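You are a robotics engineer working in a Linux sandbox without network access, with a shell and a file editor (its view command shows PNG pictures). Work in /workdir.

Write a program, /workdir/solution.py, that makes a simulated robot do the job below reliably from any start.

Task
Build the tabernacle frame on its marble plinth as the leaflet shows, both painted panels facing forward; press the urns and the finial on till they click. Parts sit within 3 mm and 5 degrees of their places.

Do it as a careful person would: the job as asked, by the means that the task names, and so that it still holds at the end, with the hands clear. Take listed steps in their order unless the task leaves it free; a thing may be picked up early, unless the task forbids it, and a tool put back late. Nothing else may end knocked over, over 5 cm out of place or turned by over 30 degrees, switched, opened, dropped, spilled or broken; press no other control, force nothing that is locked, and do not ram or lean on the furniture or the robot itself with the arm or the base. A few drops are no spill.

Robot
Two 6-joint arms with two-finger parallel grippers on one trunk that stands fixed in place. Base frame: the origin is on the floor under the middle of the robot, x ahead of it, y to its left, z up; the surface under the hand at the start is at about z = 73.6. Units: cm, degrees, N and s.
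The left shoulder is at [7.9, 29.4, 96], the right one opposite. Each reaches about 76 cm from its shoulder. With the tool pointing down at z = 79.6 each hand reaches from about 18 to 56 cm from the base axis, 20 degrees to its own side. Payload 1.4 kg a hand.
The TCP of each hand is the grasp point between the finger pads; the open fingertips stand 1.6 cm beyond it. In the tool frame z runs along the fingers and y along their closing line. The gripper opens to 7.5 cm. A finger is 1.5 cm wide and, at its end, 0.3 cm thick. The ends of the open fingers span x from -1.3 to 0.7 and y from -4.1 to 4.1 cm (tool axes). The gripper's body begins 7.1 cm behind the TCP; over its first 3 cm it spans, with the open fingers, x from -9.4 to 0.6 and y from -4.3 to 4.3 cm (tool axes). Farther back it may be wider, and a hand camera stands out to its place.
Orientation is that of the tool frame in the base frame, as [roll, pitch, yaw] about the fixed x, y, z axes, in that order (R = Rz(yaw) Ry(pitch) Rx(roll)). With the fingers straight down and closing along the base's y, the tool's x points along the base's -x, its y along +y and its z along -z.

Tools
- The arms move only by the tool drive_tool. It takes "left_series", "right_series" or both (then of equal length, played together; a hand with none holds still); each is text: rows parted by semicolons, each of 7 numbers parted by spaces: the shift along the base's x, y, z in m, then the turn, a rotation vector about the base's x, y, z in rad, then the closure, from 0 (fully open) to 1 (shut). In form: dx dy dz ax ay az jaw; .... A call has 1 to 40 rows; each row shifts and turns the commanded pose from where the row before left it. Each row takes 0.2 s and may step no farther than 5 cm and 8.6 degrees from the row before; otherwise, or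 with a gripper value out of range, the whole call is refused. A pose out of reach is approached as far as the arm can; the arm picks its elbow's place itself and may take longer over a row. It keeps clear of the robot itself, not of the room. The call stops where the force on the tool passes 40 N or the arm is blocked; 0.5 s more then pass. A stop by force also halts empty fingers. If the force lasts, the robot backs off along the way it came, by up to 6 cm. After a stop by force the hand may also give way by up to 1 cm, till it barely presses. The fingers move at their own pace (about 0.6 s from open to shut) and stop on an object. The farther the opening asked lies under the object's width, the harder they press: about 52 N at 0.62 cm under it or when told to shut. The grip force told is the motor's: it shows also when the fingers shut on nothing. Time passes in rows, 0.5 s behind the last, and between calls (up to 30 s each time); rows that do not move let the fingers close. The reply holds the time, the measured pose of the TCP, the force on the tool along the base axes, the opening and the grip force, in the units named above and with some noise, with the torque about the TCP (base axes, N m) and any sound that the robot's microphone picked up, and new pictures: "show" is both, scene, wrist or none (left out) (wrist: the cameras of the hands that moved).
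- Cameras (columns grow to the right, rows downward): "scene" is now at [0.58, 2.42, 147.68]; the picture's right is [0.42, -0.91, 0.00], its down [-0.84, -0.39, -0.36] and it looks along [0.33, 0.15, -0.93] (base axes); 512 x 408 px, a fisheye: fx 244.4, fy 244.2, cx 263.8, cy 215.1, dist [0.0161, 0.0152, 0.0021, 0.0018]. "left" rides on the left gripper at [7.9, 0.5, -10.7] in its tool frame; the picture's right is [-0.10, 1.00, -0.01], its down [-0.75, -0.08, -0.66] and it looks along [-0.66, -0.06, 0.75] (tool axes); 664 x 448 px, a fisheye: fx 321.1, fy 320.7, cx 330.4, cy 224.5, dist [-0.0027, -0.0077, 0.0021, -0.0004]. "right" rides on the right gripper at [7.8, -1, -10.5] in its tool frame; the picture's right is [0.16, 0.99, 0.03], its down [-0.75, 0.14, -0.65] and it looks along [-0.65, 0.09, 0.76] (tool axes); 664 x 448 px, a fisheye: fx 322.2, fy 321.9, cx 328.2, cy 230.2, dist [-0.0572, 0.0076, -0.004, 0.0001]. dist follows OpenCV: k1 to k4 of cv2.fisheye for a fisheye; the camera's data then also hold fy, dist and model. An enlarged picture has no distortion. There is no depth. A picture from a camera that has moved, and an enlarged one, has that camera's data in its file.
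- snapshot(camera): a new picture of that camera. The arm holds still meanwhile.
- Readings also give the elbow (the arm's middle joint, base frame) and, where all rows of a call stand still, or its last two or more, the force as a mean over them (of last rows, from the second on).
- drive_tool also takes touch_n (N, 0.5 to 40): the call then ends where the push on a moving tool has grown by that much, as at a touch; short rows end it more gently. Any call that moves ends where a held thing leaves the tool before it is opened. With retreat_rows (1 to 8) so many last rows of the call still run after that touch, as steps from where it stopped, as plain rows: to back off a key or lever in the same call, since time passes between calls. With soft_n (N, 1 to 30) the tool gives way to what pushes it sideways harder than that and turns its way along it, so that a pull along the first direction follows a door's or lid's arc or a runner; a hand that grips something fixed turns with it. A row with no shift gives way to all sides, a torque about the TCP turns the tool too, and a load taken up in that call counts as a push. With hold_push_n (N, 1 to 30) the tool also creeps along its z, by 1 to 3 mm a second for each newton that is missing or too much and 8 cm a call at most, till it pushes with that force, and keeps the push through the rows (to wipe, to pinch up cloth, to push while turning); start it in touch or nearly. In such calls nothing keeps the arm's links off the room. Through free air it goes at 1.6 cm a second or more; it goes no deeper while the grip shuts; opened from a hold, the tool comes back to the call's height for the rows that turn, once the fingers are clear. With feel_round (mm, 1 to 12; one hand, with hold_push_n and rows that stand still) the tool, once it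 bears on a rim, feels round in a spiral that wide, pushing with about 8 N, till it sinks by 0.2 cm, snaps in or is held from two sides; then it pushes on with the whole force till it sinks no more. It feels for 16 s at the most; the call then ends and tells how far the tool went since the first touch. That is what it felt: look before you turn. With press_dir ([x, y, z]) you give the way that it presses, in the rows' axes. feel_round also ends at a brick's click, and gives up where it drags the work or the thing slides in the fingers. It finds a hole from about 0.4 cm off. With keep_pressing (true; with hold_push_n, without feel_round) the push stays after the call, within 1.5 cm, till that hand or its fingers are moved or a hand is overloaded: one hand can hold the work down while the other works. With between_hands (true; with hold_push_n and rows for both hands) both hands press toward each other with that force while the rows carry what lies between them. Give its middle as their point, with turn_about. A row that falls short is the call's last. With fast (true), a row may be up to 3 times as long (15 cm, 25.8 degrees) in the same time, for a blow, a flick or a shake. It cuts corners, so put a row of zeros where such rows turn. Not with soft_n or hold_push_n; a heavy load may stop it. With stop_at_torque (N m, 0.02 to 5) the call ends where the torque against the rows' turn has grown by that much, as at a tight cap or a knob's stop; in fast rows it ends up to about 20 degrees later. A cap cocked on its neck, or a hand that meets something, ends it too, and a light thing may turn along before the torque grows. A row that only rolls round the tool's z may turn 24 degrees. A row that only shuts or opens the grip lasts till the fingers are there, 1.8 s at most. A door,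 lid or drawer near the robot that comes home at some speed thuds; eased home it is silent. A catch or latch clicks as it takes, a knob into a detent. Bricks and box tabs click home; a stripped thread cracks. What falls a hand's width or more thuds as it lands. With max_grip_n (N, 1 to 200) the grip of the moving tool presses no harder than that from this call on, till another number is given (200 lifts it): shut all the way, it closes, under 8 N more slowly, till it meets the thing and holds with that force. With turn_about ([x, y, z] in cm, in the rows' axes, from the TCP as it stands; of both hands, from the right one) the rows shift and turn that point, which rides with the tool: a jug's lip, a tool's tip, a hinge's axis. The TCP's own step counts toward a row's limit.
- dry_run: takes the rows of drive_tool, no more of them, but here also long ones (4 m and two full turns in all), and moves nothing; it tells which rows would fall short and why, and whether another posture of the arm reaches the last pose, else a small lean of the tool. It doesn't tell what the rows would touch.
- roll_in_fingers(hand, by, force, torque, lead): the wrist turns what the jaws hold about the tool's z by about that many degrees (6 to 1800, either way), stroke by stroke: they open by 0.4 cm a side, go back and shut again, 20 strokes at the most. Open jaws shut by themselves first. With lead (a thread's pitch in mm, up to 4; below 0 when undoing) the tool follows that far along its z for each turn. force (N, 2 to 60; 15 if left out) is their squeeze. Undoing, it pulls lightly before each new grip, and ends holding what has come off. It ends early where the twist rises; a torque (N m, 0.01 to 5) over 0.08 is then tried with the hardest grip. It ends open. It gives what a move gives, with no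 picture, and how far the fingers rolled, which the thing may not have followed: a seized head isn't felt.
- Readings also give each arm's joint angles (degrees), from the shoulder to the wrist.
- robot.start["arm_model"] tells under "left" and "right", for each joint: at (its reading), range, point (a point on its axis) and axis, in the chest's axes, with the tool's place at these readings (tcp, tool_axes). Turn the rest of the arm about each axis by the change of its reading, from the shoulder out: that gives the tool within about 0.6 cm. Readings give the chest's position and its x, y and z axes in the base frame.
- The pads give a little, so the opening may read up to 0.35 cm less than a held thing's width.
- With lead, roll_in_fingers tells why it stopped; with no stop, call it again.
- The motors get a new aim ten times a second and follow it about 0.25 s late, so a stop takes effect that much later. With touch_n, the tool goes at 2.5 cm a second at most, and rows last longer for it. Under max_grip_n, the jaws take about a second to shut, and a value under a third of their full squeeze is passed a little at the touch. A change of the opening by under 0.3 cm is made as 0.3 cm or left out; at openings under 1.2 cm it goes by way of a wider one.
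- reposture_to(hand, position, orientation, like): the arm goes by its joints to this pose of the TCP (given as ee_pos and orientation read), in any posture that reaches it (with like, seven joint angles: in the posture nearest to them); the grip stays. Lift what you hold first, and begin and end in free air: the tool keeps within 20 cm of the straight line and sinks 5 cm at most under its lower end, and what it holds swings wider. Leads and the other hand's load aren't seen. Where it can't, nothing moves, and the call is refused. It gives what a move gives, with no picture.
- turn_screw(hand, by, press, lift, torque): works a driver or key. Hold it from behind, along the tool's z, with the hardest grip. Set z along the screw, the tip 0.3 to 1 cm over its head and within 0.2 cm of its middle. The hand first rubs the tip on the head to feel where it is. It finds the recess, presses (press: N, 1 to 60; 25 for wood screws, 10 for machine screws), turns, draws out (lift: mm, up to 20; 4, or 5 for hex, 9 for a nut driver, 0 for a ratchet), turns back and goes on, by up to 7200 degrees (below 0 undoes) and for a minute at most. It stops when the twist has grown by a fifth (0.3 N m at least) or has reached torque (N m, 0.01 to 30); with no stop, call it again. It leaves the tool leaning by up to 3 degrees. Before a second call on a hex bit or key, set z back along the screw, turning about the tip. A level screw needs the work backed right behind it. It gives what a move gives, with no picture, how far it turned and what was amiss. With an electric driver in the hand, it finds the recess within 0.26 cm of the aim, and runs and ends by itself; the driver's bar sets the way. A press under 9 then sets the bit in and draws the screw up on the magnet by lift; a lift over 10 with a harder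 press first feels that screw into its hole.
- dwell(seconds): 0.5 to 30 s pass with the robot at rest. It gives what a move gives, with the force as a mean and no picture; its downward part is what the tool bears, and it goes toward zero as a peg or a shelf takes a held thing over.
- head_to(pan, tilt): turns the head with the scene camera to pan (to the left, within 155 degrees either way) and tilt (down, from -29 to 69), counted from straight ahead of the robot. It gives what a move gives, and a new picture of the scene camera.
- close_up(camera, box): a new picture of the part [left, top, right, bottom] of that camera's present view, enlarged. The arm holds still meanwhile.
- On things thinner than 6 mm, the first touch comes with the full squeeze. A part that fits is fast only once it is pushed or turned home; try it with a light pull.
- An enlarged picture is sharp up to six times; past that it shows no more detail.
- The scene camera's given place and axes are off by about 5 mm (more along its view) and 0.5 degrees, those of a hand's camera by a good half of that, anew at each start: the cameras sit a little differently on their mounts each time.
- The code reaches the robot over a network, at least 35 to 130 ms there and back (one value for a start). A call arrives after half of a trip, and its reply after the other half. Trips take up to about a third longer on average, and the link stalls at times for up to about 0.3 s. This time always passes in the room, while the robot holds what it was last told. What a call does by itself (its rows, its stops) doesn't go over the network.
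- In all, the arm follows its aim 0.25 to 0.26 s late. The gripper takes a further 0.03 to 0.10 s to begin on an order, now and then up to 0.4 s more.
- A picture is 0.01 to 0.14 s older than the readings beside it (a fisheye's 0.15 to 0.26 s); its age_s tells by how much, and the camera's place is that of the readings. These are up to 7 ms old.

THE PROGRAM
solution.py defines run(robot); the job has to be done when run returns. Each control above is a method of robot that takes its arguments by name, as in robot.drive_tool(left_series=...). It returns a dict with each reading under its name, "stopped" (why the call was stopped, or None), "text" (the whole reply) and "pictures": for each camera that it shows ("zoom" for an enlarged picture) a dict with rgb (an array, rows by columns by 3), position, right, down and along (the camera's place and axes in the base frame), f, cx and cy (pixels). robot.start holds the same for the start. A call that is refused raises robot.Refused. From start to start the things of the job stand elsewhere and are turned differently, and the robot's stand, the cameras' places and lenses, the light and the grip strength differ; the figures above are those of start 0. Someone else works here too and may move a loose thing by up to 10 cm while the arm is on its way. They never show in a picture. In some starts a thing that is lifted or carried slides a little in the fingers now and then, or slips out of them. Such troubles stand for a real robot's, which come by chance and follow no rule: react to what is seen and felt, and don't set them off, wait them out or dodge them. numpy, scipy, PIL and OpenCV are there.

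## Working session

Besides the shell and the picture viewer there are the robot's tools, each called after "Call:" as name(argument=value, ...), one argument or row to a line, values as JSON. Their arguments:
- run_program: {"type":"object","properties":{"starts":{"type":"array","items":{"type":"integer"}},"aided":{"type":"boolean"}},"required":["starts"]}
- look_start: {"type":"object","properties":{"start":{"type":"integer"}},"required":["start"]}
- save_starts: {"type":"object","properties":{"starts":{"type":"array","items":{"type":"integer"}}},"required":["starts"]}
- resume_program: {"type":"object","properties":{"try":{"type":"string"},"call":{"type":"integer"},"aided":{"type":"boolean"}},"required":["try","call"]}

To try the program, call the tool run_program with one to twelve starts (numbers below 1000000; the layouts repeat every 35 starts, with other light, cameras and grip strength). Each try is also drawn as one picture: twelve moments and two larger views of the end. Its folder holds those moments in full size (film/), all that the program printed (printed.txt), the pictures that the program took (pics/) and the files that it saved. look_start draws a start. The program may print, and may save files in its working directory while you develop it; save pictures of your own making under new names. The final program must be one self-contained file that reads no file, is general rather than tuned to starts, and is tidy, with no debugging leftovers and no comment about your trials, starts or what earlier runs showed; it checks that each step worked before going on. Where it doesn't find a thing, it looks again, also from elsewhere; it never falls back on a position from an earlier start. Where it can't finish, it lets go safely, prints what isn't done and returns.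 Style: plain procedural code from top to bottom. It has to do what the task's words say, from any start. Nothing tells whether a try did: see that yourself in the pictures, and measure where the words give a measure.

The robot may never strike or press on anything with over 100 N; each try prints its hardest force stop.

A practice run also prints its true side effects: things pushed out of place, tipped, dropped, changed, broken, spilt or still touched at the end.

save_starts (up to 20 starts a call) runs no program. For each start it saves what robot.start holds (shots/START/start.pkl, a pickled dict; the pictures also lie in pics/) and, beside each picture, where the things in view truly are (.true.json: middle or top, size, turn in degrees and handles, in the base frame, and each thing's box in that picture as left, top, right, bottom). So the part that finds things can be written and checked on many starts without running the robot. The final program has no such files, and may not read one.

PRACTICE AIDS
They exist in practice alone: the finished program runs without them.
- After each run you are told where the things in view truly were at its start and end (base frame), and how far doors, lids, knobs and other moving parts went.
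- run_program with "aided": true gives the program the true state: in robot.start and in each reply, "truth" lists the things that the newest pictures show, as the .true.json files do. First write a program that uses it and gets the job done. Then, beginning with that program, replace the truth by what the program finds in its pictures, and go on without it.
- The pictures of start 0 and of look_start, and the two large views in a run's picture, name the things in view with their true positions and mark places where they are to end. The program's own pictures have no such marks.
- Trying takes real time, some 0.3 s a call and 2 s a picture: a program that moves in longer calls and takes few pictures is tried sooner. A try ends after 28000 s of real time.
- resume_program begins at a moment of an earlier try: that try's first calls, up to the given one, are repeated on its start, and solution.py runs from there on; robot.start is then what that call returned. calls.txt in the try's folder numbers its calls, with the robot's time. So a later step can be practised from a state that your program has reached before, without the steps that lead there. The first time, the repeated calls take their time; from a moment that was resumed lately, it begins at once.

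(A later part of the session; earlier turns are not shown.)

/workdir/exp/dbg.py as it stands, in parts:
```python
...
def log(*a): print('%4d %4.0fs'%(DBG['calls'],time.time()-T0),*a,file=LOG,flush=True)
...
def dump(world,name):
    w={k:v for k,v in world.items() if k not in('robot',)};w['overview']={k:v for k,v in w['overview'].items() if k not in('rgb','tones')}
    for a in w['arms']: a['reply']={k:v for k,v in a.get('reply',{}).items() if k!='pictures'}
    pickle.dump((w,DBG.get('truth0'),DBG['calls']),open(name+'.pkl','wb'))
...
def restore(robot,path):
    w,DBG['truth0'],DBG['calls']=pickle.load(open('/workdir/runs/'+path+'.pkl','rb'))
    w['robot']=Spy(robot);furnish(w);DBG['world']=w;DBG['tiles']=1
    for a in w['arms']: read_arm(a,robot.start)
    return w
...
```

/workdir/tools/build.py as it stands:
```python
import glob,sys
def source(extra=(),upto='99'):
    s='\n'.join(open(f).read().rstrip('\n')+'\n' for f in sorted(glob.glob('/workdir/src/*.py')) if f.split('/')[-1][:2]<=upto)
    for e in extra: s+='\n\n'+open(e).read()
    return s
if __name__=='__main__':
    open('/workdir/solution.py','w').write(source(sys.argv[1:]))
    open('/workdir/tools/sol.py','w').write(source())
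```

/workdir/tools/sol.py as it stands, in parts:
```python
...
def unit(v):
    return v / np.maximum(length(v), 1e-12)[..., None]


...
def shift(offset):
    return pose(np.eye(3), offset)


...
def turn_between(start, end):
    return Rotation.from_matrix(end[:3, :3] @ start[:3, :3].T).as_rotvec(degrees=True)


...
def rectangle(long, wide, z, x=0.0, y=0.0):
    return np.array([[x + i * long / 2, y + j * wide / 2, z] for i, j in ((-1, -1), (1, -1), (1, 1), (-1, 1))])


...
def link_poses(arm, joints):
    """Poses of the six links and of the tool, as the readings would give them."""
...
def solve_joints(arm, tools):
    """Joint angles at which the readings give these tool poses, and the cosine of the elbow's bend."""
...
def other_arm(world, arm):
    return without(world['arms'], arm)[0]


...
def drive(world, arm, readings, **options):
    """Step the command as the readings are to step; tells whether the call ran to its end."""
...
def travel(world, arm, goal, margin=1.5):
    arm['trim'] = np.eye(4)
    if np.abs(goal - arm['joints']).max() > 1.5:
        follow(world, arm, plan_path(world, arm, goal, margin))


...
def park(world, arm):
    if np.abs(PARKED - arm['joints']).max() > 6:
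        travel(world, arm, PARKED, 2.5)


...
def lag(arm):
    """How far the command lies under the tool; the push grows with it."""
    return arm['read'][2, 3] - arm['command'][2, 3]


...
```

```bash
cd /workdir && cat src/50_find.py
```

```text
# ---------------------------------------------------------------- finding things

HUES = {GOLD: (76, 32), BLUE: (250, 28), RED: (30, 22), MARBLE: (186, 30), SKY: (220, 50)}
GOOD_MATCH = 0.5


def find_mat(world, view, level):
    """Find the mat by its pale border, taking it to lie at that height, and the table's end on its right."""
    ridges = np.minimum(cv2.morphologyEx(view['tones'] @ np.float32([1.5, 0, 1]), cv2.MORPH_TOPHAT, np.ones((15, 15))), 0.15)
    step = 0.3
    lines = np.arange(-85, 85, step), np.arange(-55, 55, step)
    grid = np.dstack(np.meshgrid(*lines, [0]))
    tried = []
    for yaw in np.arange(-115, -65, 0.7):
        frame = shift([52, 0, level]) @ turn(yaw * Z)
        seen = sample(ridges, project(view, moved(frame, grid)))
        sums = [seen.sum(k) for k in range(2)]
        sums = [row - np.convolve(row, np.ones(15) / 15, 'same') for row in sums]
        for scale in np.arange(0.86, 1.1, 0.0025):
            apart = np.round((MAT_SIZE - MAT_BORDER) * scale / step).astype(int)
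            pairs = [np.sqrt(np.maximum(row[n:], 0) * np.maximum(row[:-n], 0)) for row, n in zip(sums, apart)]
            middle = [line[pair.argmax()] + n * step / 2 for line, pair, n in zip(lines, pairs, apart)]
            tried.append((sum(map(np.max, pairs)), scale, frame @ shift([*middle, 0])))
    _, world['scale'], at = best(tried)
    mat = world['mat'] = {'pose': at, 'shape': shape(mat_pieces()[0], world['scale'])}
    fit([view], [mat], [], [freedom([mat], at[:3, 3], 1, [0.5, 0.5, 1])], (0.6, 0.5, 0.4, 0.3, 0.2, 0.15, 0.1, 0.1, 0.05))
    levelling = turn(np.degrees(np.cross(mat['pose'][:3, 2], Z)), eye_of(view))
    for item in (mat, view['camera']):
        item['pose'] = levelling @ item['pose']
    across = MAT_SIZE[0] / 2 + np.arange(1, 30, 0.5)
    strip = np.dstack(np.meshgrid(across, np.arange(-22, 22), [-MAT_THICKNESS])) * world['scale']
    hues = np.median(sample(view['tones'], project(view, moved(mat['pose'], strip))), 0)[:, 1:]
    world['wall'] = across[np.append(length(hues[:-1] - hues[0]) > 0.1, True).argmax()]
    furnish(world)
    return agreement([view], [mat], world['fixtures'])[0] > 0.4


def paint_maps(world, view):
    """For each paint, how much each pixel looks like it; the mat's grey is the reference."""
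    if 'paints' not in view:
        pixels = np.dstack(np.meshgrid(*(np.arange(1.5, n, 4) for n in view['size'])))
        points = on_level(view, pixels, world['mat']['pose'][2, 3])
        outside, hues = beyond_mat(world, points).max(-1), sample(view['tones'], pixels)[..., 1:]

        def bare(where):
            some = slice(None, None, where.sum() // 2000 + 1)
            return hues[where][some][visible(view, points[where][some], blockers(world))]

        on_mat, on_table = bare(outside < -2), bare((outside > -0.5) & (outside < 3))
        if len(on_mat) > 100:
            view['camera']['grey'][:] = np.median(on_mat, 0)
        grey = view['camera']['grey']
        off_mat = cv2.resize(outside.astype(np.float32), view['size']) > -1
        maps = []
        for direction, width in map(np.radians, HUES.values()):
            axes = np.float32([[np.cos(direction), np.sin(direction)], [-np.sin(direction), np.cos(direction)]])
            along, across = np.moveaxis((view['tones'][..., 1:] - grey) @ axes.T, -1, 0)
            table_tint = np.percentile((on_table - grey) @ axes[0], 90) if len(on_table) > 50 else 0.3 * axes[0, 1]
            least = np.where(off_mat, np.float32(np.clip(table_tint + 0.04, 0.05, 0.42)), np.float32(0.05))
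            maps.append(np.clip((along - least) / 0.08, 0, 1)
                        * np.clip((along * float(np.tan(width)) - np.abs(across)) / 0.05 + 0.5, 0, 1))
        view['paints'] = maps
    return view['paints']


def painted(maps, pixels, paints):
    """The maps' values at the pixels, each in its own paint."""
    values = np.zeros(pixels.shape[:-1], np.float32)
    for paint in set(paints):
        values[..., paints == paint] = sample(maps[paint], pixels[..., paints == paint, :])
    return values


def main_paint(form):
    return int(form['skin'][0, 6])


def fringe(view, points, ways_out):
    """Points just outside an outline."""
    apart = 0.15 + 3 * length(points - eye_of(view)) / view['focal'][0]
    return (points + apart[:, None] * ways_out)[length(ways_out) > 0.5]


def likeness(world, views, thing, others):
    """From 0 to 1: how well the views bear out a thing's pose, by its edges and paints."""
    things, inside, around = others + [thing], [], []
    for view in views:
        maps = paint_maps(world, view)
        points, paints = seen_skin(view, thing, things)
        inside.append(painted(maps, project(view, points), paints))
        points, _, _, ways_out = seen_contour(view, thing, things)
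        beside = on_level(view, project(view, fringe(view, points, ways_out)), world['mat']['pose'][2, 3] + 0.05)
        around.append(sample(maps[main_paint(thing['shape'])], project(view, beside[visible(view, beside, things)])))
    inside, around = np.concatenate(inside), np.concatenate(around)
    matched, shown = agreement(views, [thing], things)
    return matched * shown / (shown + 3) * np.sqrt(inside.sum() / (len(inside) + 1)) * (1 - around.sum() / (len(around) + 5))


def blobs(world, view, known, near=None, reach=0):
    """Patches of paint that the known things leave unexplained, and maps that count for and against each paint."""
    maps, step = paint_maps(world, view), 3
    some = np.max([m[1::step, 1::step] for m in maps], 0) > 0.5
    pixels = np.argwhere(some)[:, ::-1] * step + 1
    points = on_level(view, pixels, world['mat']['pose'][2, 3] - MAT_THICKNESS)
    explained = np.zeros(some.shape, np.uint8)
    explained[some] = ~in_frame(view, pixels) | hidden(eye_of(view), points, without(known, world['mat']), view['balls'])
    explained = cv2.dilate(explained, np.ones((3, 3)))
    wanted = beyond_mat(world, points).max(1) < 10
    some[some] = wanted if near is None else wanted & (length(np.cross(near - eye_of(view), sight_lines(view, pixels))) < reach)
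    labels, count = ndimage.label(ndimage.binary_fill_holes(ndimage.binary_opening(some & (explained == 0), np.ones((2, 2)))))
    cells = np.argwhere(labels)
    patches = [cells[labels[labels > 0] == k, ::-1] * step - 0.5 for k in range(1, count)]
    weight = 1 - cv2.resize(explained.astype(np.float32), view['size'])
    return patches, [(2 * m - 1) * weight for m in maps]


def on_edge(world, place):
    return -0.6 < beyond_mat(world, place).max() < 1.8


def stances(world, kind, rests, place):
    """For each way of resting at a place, the orientations through a full turn."""
    form, mat = world['shapes'][kind], world['mat']['pose']
    side = beyond_mat(world, place).argmax()
    outward = mat[:3, side] * np.sign((place - mat[:3, 3]) @ mat[:3, side])
    for rest, tilt in itertools.product(rests, (0, 15, 30) if on_edge(world, place) else (0,)):
        folds = FOLDS[kind] if abs(turn(rest)[2, 2]) > 0.99 else 1
        radius = length(moved(turn(rest), form['corners'] - form['middle'])[:, :2]).max()
        yaws = np.linspace(0, 360 / folds, int(8 * radius / folds) + 2, endpoint=False) if folds else [0]
        yield [(turn(tilt * np.cross(Z, outward)) @ turn(yaw * Z) @ turn(rest))[:3, :3] for yaw in yaws]


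def resting_freedom(world, thing):
    middle = middle_of(thing)
    if moved(thing['pose'], thing['shape']['corners'])[:, 2].min() > world['mat']['pose'][2, 3] + 0.8:
        return freedom([thing], middle, 0.2, 3)
    if on_edge(world, middle):
        return freedom([thing], middle, [0.7, 0.7, 0.1], [5, 5, 12])
    return freedom([thing], middle, [0.7, 0.7, 0.003], [0.01, 0.01, 12])


def proposals(world, view, kind, rests, patch, votes):
    """The few poses in which a kind of part would best cover a patch."""
    form, level, centre = world['shapes'][kind], world['mat']['pose'][2, 3], patch.mean(0)
    shifts = (patch - centre)[np.random.default_rng(0).permutation(len(patch))[:700], None]
    open_view, found = dict(view, balls=np.zeros((0, 4))), []
    for turns in stances(world, kind, rests, on_level(view, centre, level + 0.8)):
        ring = []
        for axes in turns:
            height = level - ((form['corners'] - form['middle']) @ axes[2]).min()
            thing = {'shape': form, 'pose': pose(axes, on_level(view, centre, height) - axes @ form['middle'])}
            points, paints = seen_skin(open_view, thing, [])
            rims, _, _, ways_out = contour(thing, eye_of(view))
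            beside = fringe(view, rims, ways_out)
            beside = beside[~hidden(eye_of(view), 2 * beside - eye_of(view), [thing], open_view['balls'])]
            some = np.random.default_rng(0).permutation(len(points))[:60]
            scores = (painted(votes, project(view, points[some]) + shifts, paints[some]).sum(1) / max(len(some), 10)
                      - 0.6 * sample(votes[main_paint(form)], project(view, beside[::len(beside) // 40 + 1]) + shifts).mean(1))
            ring.append((scores.max(), axes, centre + shifts[scores.argmax(), 0], height))
        found += [entry for k, entry in enumerate(ring) if entry[0] >= max(ring[k - 1][0], ring[(k + 1) % len(ring)][0], 0.45)]
    for _, axes, pixel, height in sorted(found, key=lambda entry: -entry[0])[:2 + len(rests) + len(found) // 4]:
        thing = {'kind': kind, 'shape': form}
        for _ in range(2):
            thing['pose'] = settled(world, form, axes, on_level(view, pixel, height))
            height = middle_of(thing)[2]
        yield thing


def best_match(world, views, kinds, known, patch, votes, any_rest):
    """The part, of these kinds, that explains a patch of the first view best."""
    view, matches = views[0], [{'score': 0}]
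    far = length(on_level(view, patch.mean(0), world['mat']['pose'][2, 3]) - eye_of(view))
    for kind in kinds:
        form = world['shapes'][kind]
        area = (sample(votes[main_paint(form)], patch) > 0).sum() * (3 * far / view['focal'][0]) ** 2
        if area > 0.2 * form['size'].max() * min(form['size'][:2]):
            for thing in proposals(world, view, kind, RESTS[kind][:None if any_rest else 1], patch, votes):
                for reach in (6, 0.9) if main_paint(form) == MARBLE else (0.9,):
                    slide_into_line(view, thing, known, reach, np.linspace(-1, 1, 7) * min(90 / form['size'].max(), 24))
                fit(views, [thing], known + [thing], [resting_freedom(world, thing)], (0.1, 0.3, 0.25, 0.15, 0.07, 0.04))
                matches.append(dict(thing, score=likeness(world, views, thing, known)))
    return max(matches, key=lambda match: match['score'])


def missing_kinds(world):
    return [kind for kind, count in COUNT.items() if sum(part['kind'] == kind for part in world['parts']) < count]


def find_parts(world, view, any_rest=False):
    """Add to the world what the view shows of the missing parts, the surest first."""
    while missing_kinds(world):
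        count, (patches, votes) = len(world['parts']), blobs(world, view, blockers(world))
        matches = [best_match(world, [view], missing_kinds(world), blockers(world), patch, votes, any_rest)
                   for patch in patches]
        matches = sorted((m for m in matches if m['score'] > GOOD_MATCH), key=lambda match: -match['score'])
        for match in matches:
            apart = gaps(table(middle_of(match), 0), world['parts'], 1)[0] > 0
            if apart and match['score'] > matches[0]['score'] - 0.2 and match['kind'] in missing_kinds(world):
                world['parts'].append(match)
        if len(world['parts']) == count:
            return
```

```bash
cd /workdir && ls runs && ls runs/017_start29 runs/015_start29 | head -100 && cat runs/017_start29/log.txt | cut -c1-170 | head -150
```

```text
002_start1
004_start0
005_start0
006_start0
007_start0
008_start0
009_start0
010_start1
010_start12
010_start20
010_start21
010_start23
010_start27
010_start28
010_start34
011_start1
012_start1
013_start1
014_start29
015_start29
016_start29
017_start29
018_start29
runs/015_start29:
calls.txt
film
film.png
log.txt
o0048_apron.jpg
o0050_apron.jpg
o0052_apron.jpg
o0063_after.jpg
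o0070_pedestal.jpg
o0072_pedestal.jpg
o0074_pedestal.jpg
pics
printed.txt
solution.py
survey.pkl
w0039.pkl
w0063.pkl

runs/017_start29:
calls.txt
film
film.png
log.txt
o0070_pedestal.jpg
o0072_pedestal.jpg
o0074_pedestal.jpg
o0087_after.jpg
o0096_pedestal.jpg
o0098_pedestal.jpg
o0100_pedestal.jpg
o0122_after.jpg
o0129_sill.jpg
o0131_sill.jpg
o0133_sill.jpg
pics
printed.txt
solution.py
w0063.pkl
w0087.pkl
w0122.pkl
  63    0s []
  63    0s dump pedestal
  63    0s == pedestal 10 left True w3.6 tilt 41 40
  65    4s   look left [ 67.  55.  68.  17.  75. -11.] m0.92 d0.09 a0.19
  70    9s   look left [ 69.  63.  56.  22.  76. -11.] m0.86 d0.04 a0.09
  70    9s   held pedestal m0.98 [ 0.06 -0.02  0.02] [-0.03  0.36 -0.1 ] w 3.49
  72   17s   look left [ 24.  22. 122.   4. 115.  38.] m0.94 d0.13 a0.31
  72   17s   held pedestal m0.96 [ 0.   -0.   -0.02] [0.01 0.09 0.07] w 3.49
  74   20s   look left [ 23.  24. 124.  -1. 115.  38.] m0.93 d0.10 a0.27
  74   20s   held pedestal m0.95 [-0.01  0.   -0.02] [ 0.06 -0.06 -0.  ] w 3.49
  74   20s     0 [0.81 0.16 2.54] [ 0.1 -0.6  0.1] [-0. -1.  2.] 0.28
  75   21s     0 [0.31 0.24 2.09] [ 0.1 -0.4  0.1] [ 1. -1.  1.] 0.18
  76   22s     0 [0.27 0.16 1.82] [-0.1 -0.5  0.3] [-1.  1. -0.] 0.26
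  77   22s     0 [0.08 0.05 1.5 ] [-0.1 -0.2  0.2] [-1.  2.  1.] 0.29
  78   23s     0 [0.08 0.02 1.5 ] [-0.1 -0.2  0.2] [-1.  2.  1.] 0.36
  79   24s     0 [ 0.   -0.04  1.43] [-0.2 -0.2  0.2] [ 0. -0.  2.] 0.37
  80   25s     0 [ 0.01 -0.04  1.16] [-0.1 -0.2  0.1] [0. 0. 2.] 0.45
  81   26s     0 [ 0.15 -0.03  0.78] [-0.3 -0.5  0.2] [-2.  2.  1.] 0.41
  82   27s     0 [ 0.09 -0.09  0.47] [-0.2 -0.2 -0. ] [-2.  0.  1.] 0.45
  83   29s     0 [ 0.1  -0.07 -0.  ] [-0.1 -0.1 -0.1] [-1.  0.  2.] 0.53
  84   30s     0 [ 0.12 -0.12 -0.02] [-0.  -0.2 -0.2] [-1.  1.  5.] 0.81
  87   32s   look left [ 27.  20. 129.   2. 117.  41.] m0.91 d0.04 a0.19
  87   32s    seen True [ 0.11  0.04 -0.05] [ 0.01 -0.13 -0.24]
  87   32s dump pedestal
  88   35s == pedestal 14 right True w0.8 tilt 30 30
  90   38s   look right [ 17.   8. 136.   8.  92.   2.] m0.83 d0.07 a0.13
  96   44s   look right [ 18.  13. 131.   7.  92.   3.] m0.81 d0.14 a0.05
  96   44s   held pedestal m0.94 [-0.05 -0.02  0.  ] [-0.11 -0.82 -0.  ] w 0.61
  98   50s   look right [ 58.  39.  85.  29.  81. -16.] m0.89 d0.10 a0.02
  98   50s   held pedestal m0.93 [-0.01 -0.   -0.  ] [0.12 0.23 0.04] w 0.61
 100   53s   look right [ 59.  40.  86.  26.  82. -15.] m0.88 d0.21 a0.53
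 100   53s   held pedestal m0.94 [-0.   -0.   -0.01] [0.01 0.12 0.04] w 0.61
 100   53s     0 [-0.55  0.05  2.31] [ 0.2 -0.1 -0. ] [2. 2. 1.] 0.28
 101   54s     0 [-0.34  0.01  2.05] [ 0.2 -0.2 -0.1] [-0. -0.  1.] 0.36
 102   55s     0 [-0.14 -0.05  1.48] [-0.1 -0.2 -0. ] [-3. -4.  0.] 0.15
 103   56s     0 [-0.08 -0.03  1.45] [-0.1 -0.2 -0.1] [-2. -3. -0.] 0.18
 104   57s     0 [-0.1  -0.05  1.42] [-0.2 -0.1 -0.1] [-3. -2.  0.] 0.21
 105   58s     0 [-0.   -0.02  1.31] [-0.2 -0.1 -0.1] [-2. -3.  0.] 0.16
 106   59s     0 [0.08 0.13 1.23] [0.2 0.2 0.2] [1. 1. 0.] 0.43
 107   60s     0 [0.07 0.23 1.23] [0.3 0.2 0.3] [-0. -1.  1.] 0.48
 108   60s     0 [0.11 0.25 1.2 ] [0.4 0.1 0.2] [-0.  1.  3.] 0.80
 109   61s     1 [0.12 0.26 1.19] [ 0.7 -0.1  0.1] [-0.  2.  3.] 0.99
 110   63s     2 [0.08 0.26 1.2 ] [ 0.6 -0.2  0.2] [-3. -4.  2.] 1.00
 111   64s     3 [0.07 0.26 1.22] [ 0.6 -0.2  0.1] [-0. -0.  2.] 1.01
 112   65s     4 [0.04 0.28 1.23] [ 0.8 -0.2  0.1] [1. 1. 2.] 1.00
 113   66s     5 [0.03 0.23 1.21] [ 0.6 -0.2  0. ] [-0. -3.  0.] 0.98
 114   67s     6 [0.15 0.16 1.23] [ 0.7 -0.2 -0. ] [-0.  0.  1.] 1.01
 115   68s     7 [ 0.09 -0.13  1.14] [-0.2 -0.2  0.1] [-1. -1.  1.] 0.92
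 116   70s     8 [ 0.17 -0.11  1.  ] [-0.4 -0.4 -0.1] [-1. -2. -0.] 0.86
 117   71s     9 [ 0.2  -0.13  0.76] [-0.6 -0.1 -0.1] [ 2.  3. -0.] 0.77
 118   72s     10 [ 0.05 -0.03  0.51] [-0.5 -0.1 -0.3] [1. 2. 0.] 0.75
 119   74s     11 [ 0.05 -0.05  0.3 ] [-0.3 -0.2 -0.2] [1. 1. 1.] 0.79
 122   77s   look right [ 58.  36.  91.  28.  81. -16.] m0.90 d0.16 a0.22
 122   77s    seen True [-0.01 -0.02  0.02] [ 0.32  0.16 -0.38]
 122   77s dump sill
 123   80s == sill 7 left True w4.9 tilt 10 10
 125   84s   look left [-42.  28. 114.  47.  85.  37.] m0.97 d0.15 a0.47
 129   89s   look left [-41.  29. 118.  43.  85.  39.] m0.97 d0.10 a0.34
 129   89s   held sill m0.94 [ 0.03 -0.01  0.01] [-0.05 -0.45  0.33] w 4.77
 131   95s   look left [15. 37. 88. 63. 83. 37.] m0.91 d0.27 a0.30
 131   96s   held sill m0.96 [-0.02 -0.    0.  ] [-0.07  0.39 -0.01] w 4.77
 133   98s   look left [17. 39. 88. 62. 84. 39.] m0.91 d0.10 a0.18
 133   98s   held sill m0.95 [-0.01 -0.    0.  ] [0.01 0.05 0.03] w 4.77
 133   98s     0 [ 0.1  -0.24  2.75] [ 0.3 -0.1  0.4] [-2.  1.  0.] 0.28
 134   99s     0 [ 0.16 -0.23  2.4 ] [ 0.2 -0.1  0. ] [ 5. -2. -2.] 0.28
 135  100s     0 [ 0.11 -0.08  2.11] [ 0.1 -0.1  0.1] [ 0. -0.  1.] 0.21
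 136  101s     0 [-0.03 -0.06  1.94] [0.2 0.  0.1] [1. 0. 1.] 0.10
 137  102s     0 [ 0.1  -0.06  1.81] [ 0.2 -0.2  0.1] [-1.  1.  1.] 0.32
 138  103s     0 [0.   0.01 1.68] [ 0.1 -0.1  0. ] [-4.  0.  1.] 0.55
 139  105s     0 [0.05 0.01 1.66] [ 0.  -0.1 -0. ] [-0.  0.  3.] 0.88
 140  106s     1 [ 0.06 -0.02  1.64] [ 0.1 -0.2 -0. ] [-1. -1.  4.] 0.98
 141  107s     2 [0.06 0.01 1.65] [ 0.1 -0.2 -0.1] [-0. -1.  3.] 1.01
 142  108s     3 [ 0.04 -0.    1.66] [-0.3 -0.1 -0.3] [ 3. -0.  3.] 1.01
 143  110s     4 [0.04 0.01 1.65] [-0.3 -0.1 -0.3] [ 1. -1.  4.] 0.99
 144  111s     5 [ 0.01 -0.06  1.65] [-0.2 -0.1 -0. ] [0. 0. 4.] 1.00
 145  112s     6 [ 0.01 -0.06  1.65] [-0.2 -0.1 -0. ] [ 2. -1.  3.] 1.00
 146  113s     7 [ 0.03 -0.06  1.67] [-0.2 -0.  -0. ] [ 2. -1.  3.] 1.02
 147  115s     8 [0.07 0.   1.67] [-0.1  0.1  0.1] [-2. -0.  3.] 1.00
 148  116s     9 [0.08 0.02 1.66] [-0.2  0.1  0.1] [-0. -1.  3.] 0.99
 149  117s     10 [0.06 0.05 1.62] [-0.2 -0.2  0. ] [ 2. -1.  3.] 0.96
 150  119s     11 [0.01 0.   1.59] [-0.2 -0.2 -0.1] [2. 0. 3.] 0.97
 151  120s     12 [-0.   -0.03  1.58] [-0.2 -0.2 -0.1] [ 2. -0.  3.] 0.99
 152  122s     13 [-0.05 -0.09  1.58] [-0.1 -0.1 -0.1] [-2.  1.  3.] 1.00
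 153  123s     14 [-0.02 -0.07  1.61] [ 0.   0.2 -0.1] [-3.  1.  3.] 1.03
 154  124s     15 [0.02 0.02 1.64] [0.  0.4 0. ] [-3.  0.  3.] 1.03
 155  125s     16 [0.05 0.18 1.26] [0.5 0.  0.3] [-2.  0.  1.] 0.61
 156  127s     16 [-0.    0.26  0.48] [0.4 0.3 0.4] [ 1. -1. -1.] 0.22
 157  128s     16 [-0.03  0.22  0.05] [0.4 0.2 0.3] [ 0. -0.  1.] 0.39
```

View /workdir/start0/pics/000_scene.png

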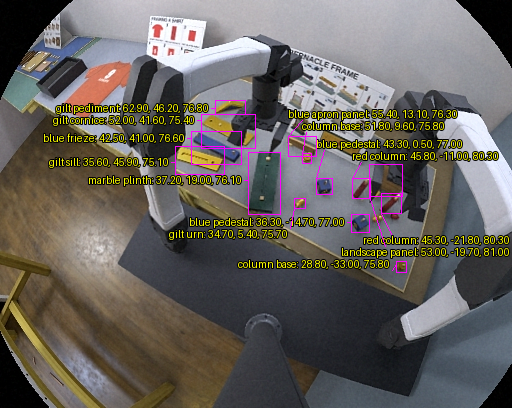

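```bash
cd /workdir && cat exp/e4.py; cat > exp/e4.py <<'EOF'
def run(robot):
    w=restore(robot,'017_start29/w0122');rng=np.random.default_rng(1);out=[]
    for arm,q in ((w['arms'][1],np.array([45,15,95,30,85,-10.])),(w['arms'][0],np.array([20,35,60,60,90,30.]))):
        park(w,other_arm(w,arm));travel(w,arm,q,3);arm['command']=arm['read'];rec=[];s=np.ones(6)
        for k in range(70):
            s*=np.where(rng.random(6)<.35,-1,1);d=s*rng.uniform(.05,.7,6)*[.7,.7,1,1,1,1]
            n=1 if k<35 else 3
            c=solve_joints(arm,arm['command'])[0];T=[link_poses(arm,c+d*(i+1)/n)[-1] for i in range(n)]
            r=arm['read'];arm['read']=arm['command'];drive(w,arm,T+T[-1:])
            rec.append((solve_joints(arm,arm['command'])[0],arm['joints'],arm['force'],arm['reply'][arm['name']+'_ft_torque']))
        out.append(rec)
    pickle.dump(out,open('steps.pkl','wb'))
EOF
python tools/build.py exp/dbg.py exp/e4.py
```

```text
def run(robot):
    w=restore(robot,'015_start29/w0063');rec=[];a=w['arms'][0]
    for tilt in(0,35):
        tool=shift([40,24,w['mat']['pose'][2,3]+14+tilt/5])@turn(-10*Z)@turn(-tilt*Y)@DOWN
        travel_to(w,a,tool);v=look(w,a);a['command']=a['read']
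        def step(dq):
            qc=solve_joints(a,a['command'])[0];c=link_poses(a,qc+dq)[-1]
            r=shift(c[:3,3]-a['command'][:3,3])@turn(turn_between(a['command'],c),a['read'][:3,3])@a['read']
            drive(w,a,[r]*3)
            pic=w['robot'].snapshot(camera='left')['pictures']['left'];q=solve_joints(a,camera_pose(pic)@inverse(a['mount']))[0]
            cam={'pose':true_links(a,q)[-1]@true_mount(a)};u=make_view(pic,cam,present_balls(a))
            fit([u],landmarks(w),blockers(w),[freedom([cam],eye_of(u),1,2)],(.3,.2,.1,.1,.05,.05,.04))
            qt=joints_for(a,cam['pose']@inverse(true_mount(a)))[0]
            rec.append((tilt,q,qt,true_links(a,q)[-1],cam['pose']@inverse(true_mount(a))))
        for d,n in((1,5),(-1,9),(1,9)):
            for k in range(n): step(d*np.array([.2,.2,-.2,.3,.3,.3]))
    pickle.dump(rec,open('rec.pkl','wb'))
```

Call:
resume_program(
  try="017_start29",
  call=122,
)

```text
start 29: the program ran to its end; ended at 433 s after 143 calls; force stops 0; side effects: none; picture: runs/019_start29/film.png
truly, at the start (base frame, cm): marble plinth middle [37.8, 16.1, 75.7], turned -162.0 degrees; blue pedestal middle [25.6, -29.0, 76.6], turned -89.0 degrees; column base middle [33.0, -16.6, 75.4], turned 32.0 degrees; red column middle [47.5, -11.6, 79.7], turned 105.0 degrees; column capital middle [45.5, -30.0, 75.0], turned 133.0 degrees; blue pedestal middle [39.7, -19.5, 76.6], turned -45.0 degrees; column base middle [28.5, 1.6, 75.4], turned -39.0 degrees; red column middle [44.5, -18.3, 79.7], turned -5.0 degrees; column capital middle [47.8, -34.3, 75.0], turned 159.0 degrees; blue apron panel middle [54.2, 13.2, 75.9], turned 89.0 degrees; gilt sill middle [28.5, 43.7, 74.8], turned -103.0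 degrees; landscape panel middle [53.5, -16.8, 80.4], turned -22.0 degrees; blue frieze middle [39.8, 41.5, 76.1], turned 102.0 degrees; gilt cornice middle [47.1, 38.2, 75.1], turned 95.0 degrees; gilt pediment middle [53.6, 41.6, 76.3], turned 81.0 degrees; gilt urn middle [42.5, -9.2, 75.3], turned 17.0 degrees
truly, at the end (base frame, cm): marble plinth middle [37.8, 16.1, 75.7], turned -162.0 degrees; blue pedestal middle [44.5, 18.2, 78.4], turned 18.0 degrees; column base middle [33.0, -16.6, 75.4], turned 32.0 degrees; red column middle [47.5, -11.6, 79.7], turned 105.0 degrees; column capital middle [45.5, -30.0, 75.0], turned 133.0 degrees; blue pedestal middle [31.1, 13.9, 78.4], turned 18.0 degrees; column base middle [28.5, 1.6, 75.4], turned -39.0 degrees; red column middle [44.5, -18.3, 79.7], turned -5.0 degrees; column capital middle [47.8, -34.3, 75.0], turned 159.0 degrees; blue apron panel middle [37.8, 16.0, 77.2], turned -162.0 degrees; gilt sill middle [28.5, 43.7, 74.8], turned -103.0 degrees; landscape panel middle [53.5, -16.8, 80.4], turned -22.0 degrees; blue frieze middle [39.8, 41.5, 76.1], turned 102.0 degrees; gilt cornice middle [47.1, 38.2, 75.1], turned 95.0 degrees; gilt pediment middle [53.6, 41.6, 76.3], turned 81.0 degrees; gilt urn middle [42.5, -9.2, 75.3], turned 17.0 degrees
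```

```bash
cd /workdir && python - <<'EOF'
import pickle,numpy as np,cv2
np.set_printoptions(precision=2,suppress=True,linewidth=200)
out=pickle.load(open('runs/019_start29/steps.pkl','rb'))
im=np.full((2*300,6*250,3),255,np.uint8)
for a,rec in enumerate(out):
    c=np.array([r[0] for r in rec]);q=np.array([r[1] for r in rec]);lag=c-q;dq=np.diff(q,axis=0);lag=lag[1:];m=(lag.max(0)+lag.min(0))/2
    print(m,np.ptp(lag,axis=0)/2)
    for j in range(6):
        cv2.line(im,(j*250+125,a*300),(j*250+125,a*300+300),(200,200,200));cv2.rectangle(im,(j*250,a*300),(j*250+250,a*300+300),(0,0,0))
        for g in(-.5,-.25,0,.25,.5): cv2.line(im,(j*250,int(a*300+150-g*200)),(j*250+250,int(a*300+150-g*200)),(220,220,220))
        for k in range(len(dq)): cv2.circle(im,(int(j*250+125+dq[k,j]*150),int(a*300+150-(lag[k,j]-m[j])*200)),2,(255,0,0) if k<34 else (0,0,255),-1)
cv2.imwrite('v/steps.png',im)
EOF
```

```text
[ 0.15  0.36 -0.18 -0.29 -0.12 -0.07] [0.32 0.54 0.46 0.49 0.58 0.36]
[-0.14 -0.52  0.3  -0.29  0.1  -0.32] [0.3  0.61 0.75 0.73 0.5  0.5 ]
```

View /workdir/v/steps.png

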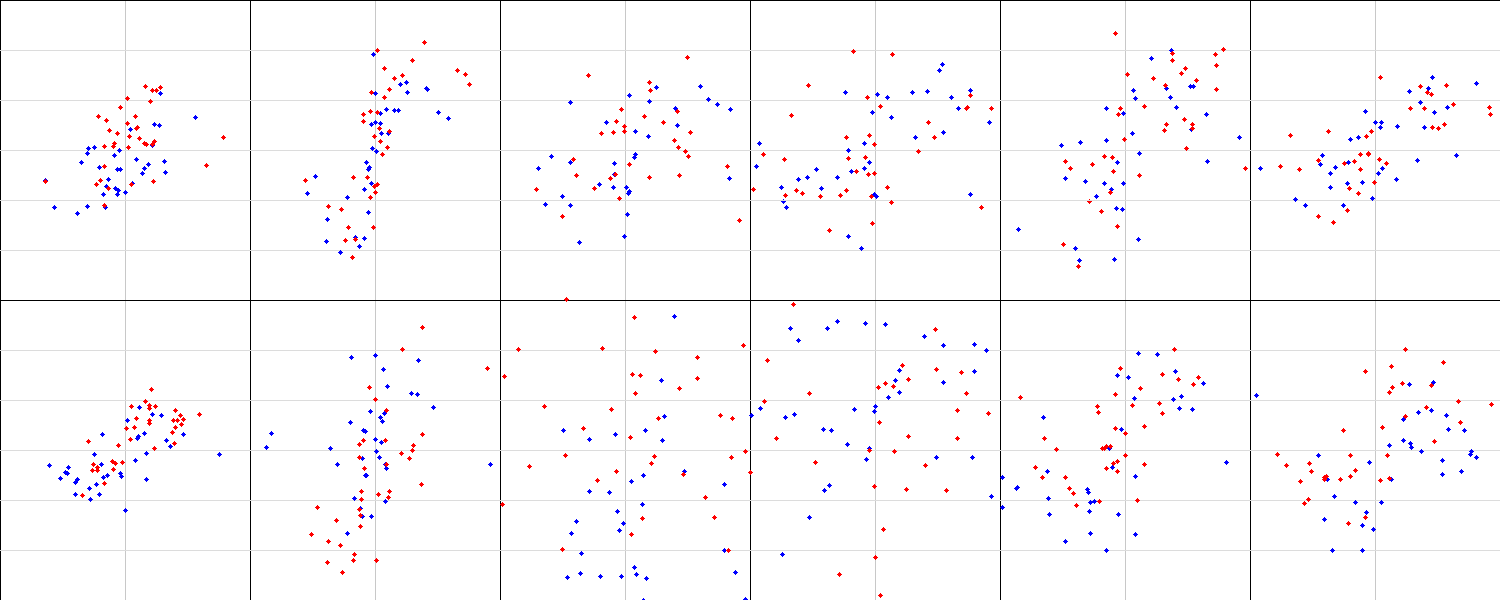

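```bash
cd /workdir && python - <<'EOF'
import pickle,numpy as np,cv2
np.set_printoptions(precision=2,suppress=True,linewidth=200)
out=pickle.load(open('runs/019_start29/steps.pkl','rb'))
im=np.full((6*170,2*750,3),255,np.uint8)
for a,rec in enumerate(out):
    c=np.array([r[0] for r in rec]);q=np.array([r[1] for r in rec])
    for j in range(6):
        m=(c[:,j].max()+c[:,j].min())/2;s=150/np.ptp(c[:,j])
        for v,col in((c,(255,0,0)),(q,(0,0,255))):
            p=np.c_[a*750+20+np.arange(len(v))*10,j*170+85-(v[:,j]-m)*s].astype(np.int32);cv2.polylines(im,[p],False,col)
            for u in p: cv2.circle(im,tuple(map(int,u)),2,col,-1)
        cv2.putText(im,'%.1f'%np.ptp(c[:,j]),(a*750,j*170+15),0,.5,(0,0,0))
cv2.imwrite('v/steps.png',im)
EOF
```

```text
(no output)
```

View /workdir/v/steps.png

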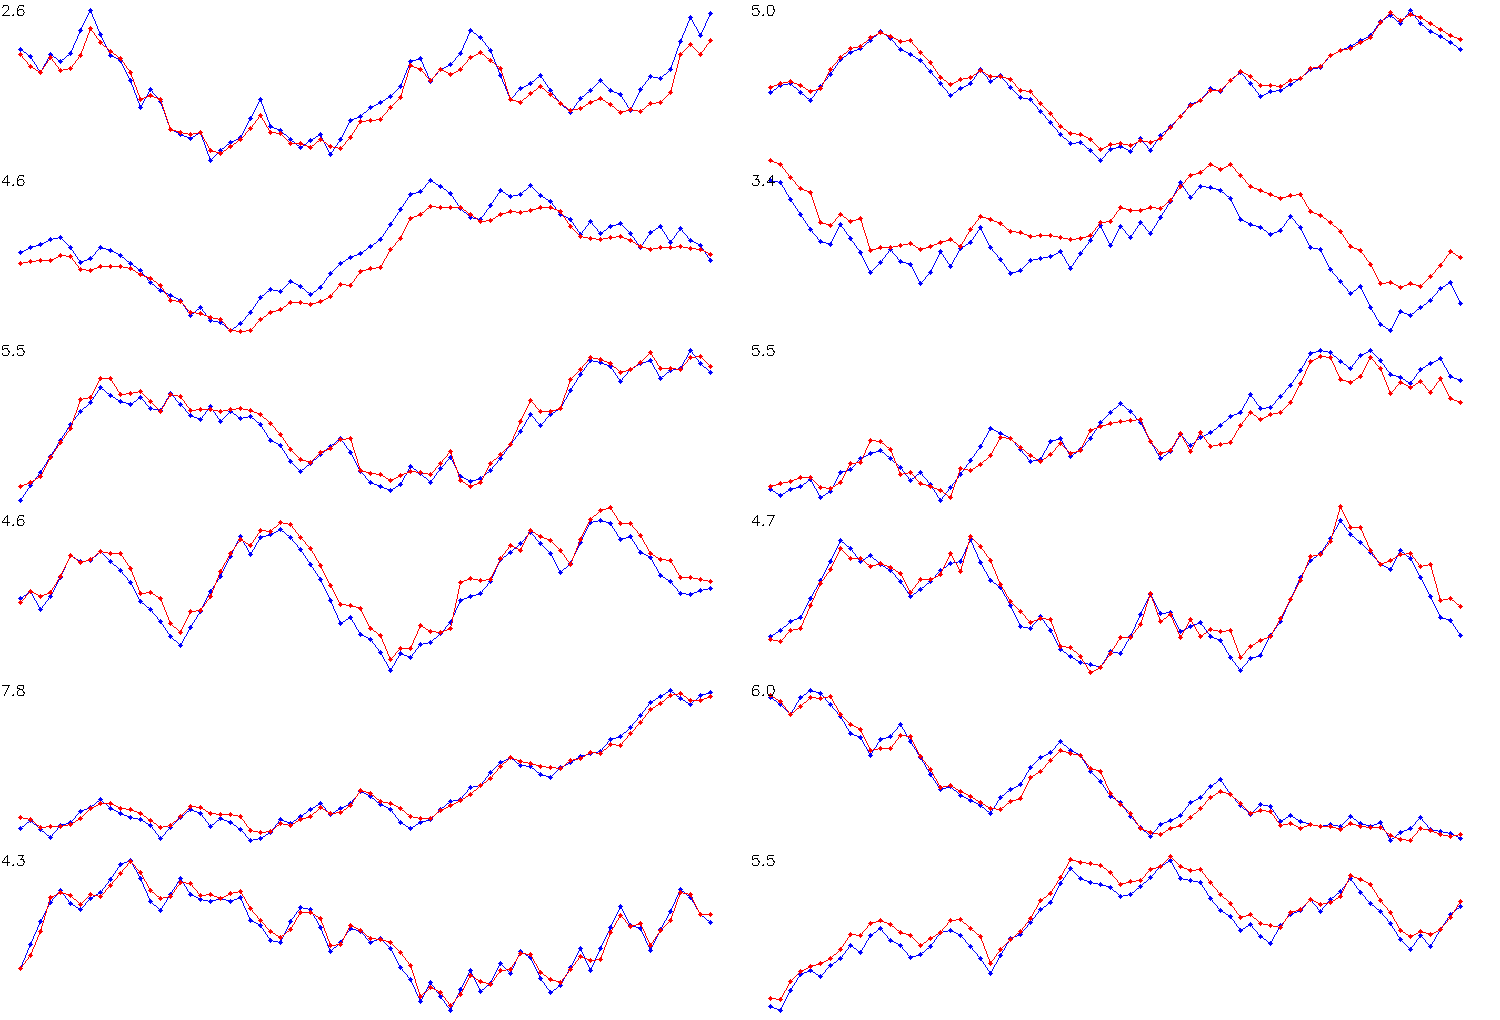

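```bash
cd /workdir && cat > exp/e4.py <<'EOF'
def run(robot):
    w=restore(robot,'017_start29/w0122');rng=np.random.default_rng(1)
    for arm,q in ((w['arms'][1],np.array([45,15,95,30,85,-10.])),(w['arms'][0],np.array([20,35,60,60,90,30.]))):
        park(w,other_arm(w,arm));travel(w,arm,q,3);C=arm['command']=arm['read']
        rad=unit((C[:3,3]-arm['foot'])*[1,1,0]);B=np.array([rad,np.cross(Z,rad),Z])
        paths={'plain':[(0,0,z) for z in(.6,1.2,1.2,.9,.6,.3,.1,0,0)],
               'swing':[(0,0,1),(.4,.6,1.2),(.4,.6,1.2),(.2,.3,1.2),(.05,.1,1.1),(0,0,.9),(0,0,.6),(0,0,.3),(0,0,.1),(0,0,0),(0,0,0)],
               'spiral':[(0,0,1)]+[(.36*(1-k/12)*np.cos(k*np.pi/2),.36*(1-k/12)*np.sin(k*np.pi/2),1.2*(1-k/12)) for k in range(13)]+[(0,0,0)],
               'zigzag':[(0,0,1)]+[(0,.4*(1-k/8)*(-1)**k,1.2*(1-k/8)) for k in range(9)]+[(0,0,0)]}
        for name,p in paths.items():
            res=[]
            for k in range(9):
                o=rng.uniform(-.25,.25,3)*[1,1,0];T=[shift((np.array(v)+o)@B)@C for v in p]
                arm['read']=arm['command'];drive(w,arm,T)
                res.append([*B@(arm['read']-T[-1])[:3,3],*B@turn_between(T[-1],arm['read'])])
            res=np.array(res);log(name,res.mean(0),'sd',res.std(0).round(3).tolist())
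EOF
python tools/build.py exp/dbg.py exp/e4.py
```

```text
(no output)
```

Call:
resume_program(
  try="017_start29",
  call=122,
)

```text
start 29: the program ran to its end; ended at 474 s after 75 calls; force stops 0; side effects: none; picture: runs/020_start29/film.png
truly, at the start (base frame, cm): marble plinth middle [37.8, 16.1, 75.7], turned -162.0 degrees; blue pedestal middle [25.6, -29.0, 76.6], turned -89.0 degrees; column base middle [33.0, -16.6, 75.4], turned 32.0 degrees; red column middle [47.5, -11.6, 79.7], turned 105.0 degrees; column capital middle [45.5, -30.0, 75.0], turned 133.0 degrees; blue pedestal middle [39.7, -19.5, 76.6], turned -45.0 degrees; column base middle [28.5, 1.6, 75.4], turned -39.0 degrees; red column middle [44.5, -18.3, 79.7], turned -5.0 degrees; column capital middle [47.8, -34.3, 75.0], turned 159.0 degrees; blue apron panel middle [54.2, 13.2, 75.9], turned 89.0 degrees; gilt sill middle [28.5, 43.7, 74.8], turned -103.0 degrees; landscape panel middle [53.5, -16.8, 80.4], turned -22.0 degrees; blue frieze middle [39.8, 41.5, 76.1], turned 102.0 degrees; gilt cornice middle [47.1, 38.2, 75.1], turned 95.0 degrees; gilt pediment middle [53.6, 41.6, 76.3], turned 81.0 degrees; gilt urn middle [42.5, -9.2, 75.3], turned 17.0 degrees
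truly, at the end (base frame, cm): marble plinth middle [37.8, 16.1, 75.7], turned -162.0 degrees; blue pedestal middle [44.5, 18.2, 78.4], turned 18.0 degrees; column base middle [33.0, -16.6, 75.4], turned 32.0 degrees; red column middle [47.5, -11.6, 79.7], turned 105.0 degrees; column capital middle [45.5, -30.0, 75.0], turned 133.0 degrees; blue pedestal middle [31.1, 13.9, 78.4], turned 18.0 degrees; column base middle [28.5, 1.6, 75.4], turned -39.0 degrees; red column middle [44.5, -18.3, 79.7], turned -5.0 degrees; column capital middle [47.8, -34.3, 75.0], turned 159.0 degrees; blue apron panel middle [37.8, 16.0, 77.2], turned -162.0 degrees; gilt sill middle [28.5, 43.7, 74.8], turned -103.0 degrees; landscape panel middle [53.5, -16.8, 80.4], turned -22.0 degrees; blue frieze middle [39.8, 41.5, 76.1], turned 102.0 degrees; gilt cornice middle [47.1, 38.2, 75.1], turned 95.0 degrees; gilt pediment middle [53.6, 41.6, 76.3], turned 81.0 degrees; gilt urn middle [42.5, -9.2, 75.3], turned 17.0 degrees
```

```bash
cd /workdir && cat runs/020_start29/log.txt
```

```text
 132   10s plain [-0.16 -0.1   0.39  0.01 -0.19 -0.38] sd [0.031, 0.049, 0.122, 0.064, 0.152, 0.093]
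 141   21s swing [-0.14 -0.17  0.18 -0.17  0.12 -0.61] sd [0.021, 0.044, 0.042, 0.028, 0.052, 0.027]
 150   33s spiral [-0.21 -0.26  0.36 -0.08 -0.14 -0.48] sd [0.027, 0.031, 0.05, 0.052, 0.07, 0.059]
 159   43s zigzag [-0.26 -0.26  0.33 -0.08 -0.14 -0.48] sd [0.034, 0.025, 0.161, 0.046, 0.217, 0.052]
 170   55s plain [-0.   -0.03 -0.24 -0.03  0.59  0.03] sd [0.043, 0.052, 0.134, 0.032, 0.163, 0.063]
 179   66s swing [ 0.    0.02 -0.38 -0.15  0.75  0.02] sd [0.041, 0.022, 0.067, 0.065, 0.09, 0.023]
 188   80s spiral [-0.04 -0.12 -0.33 -0.17  0.67  0.02] sd [0.05, 0.047, 0.086, 0.046, 0.115, 0.065]
 197   90s zigzag [-0.08 -0.05 -0.3  -0.08  0.6   0.02] sd [0.028, 0.032, 0.153, 0.058, 0.174, 0.05]
```

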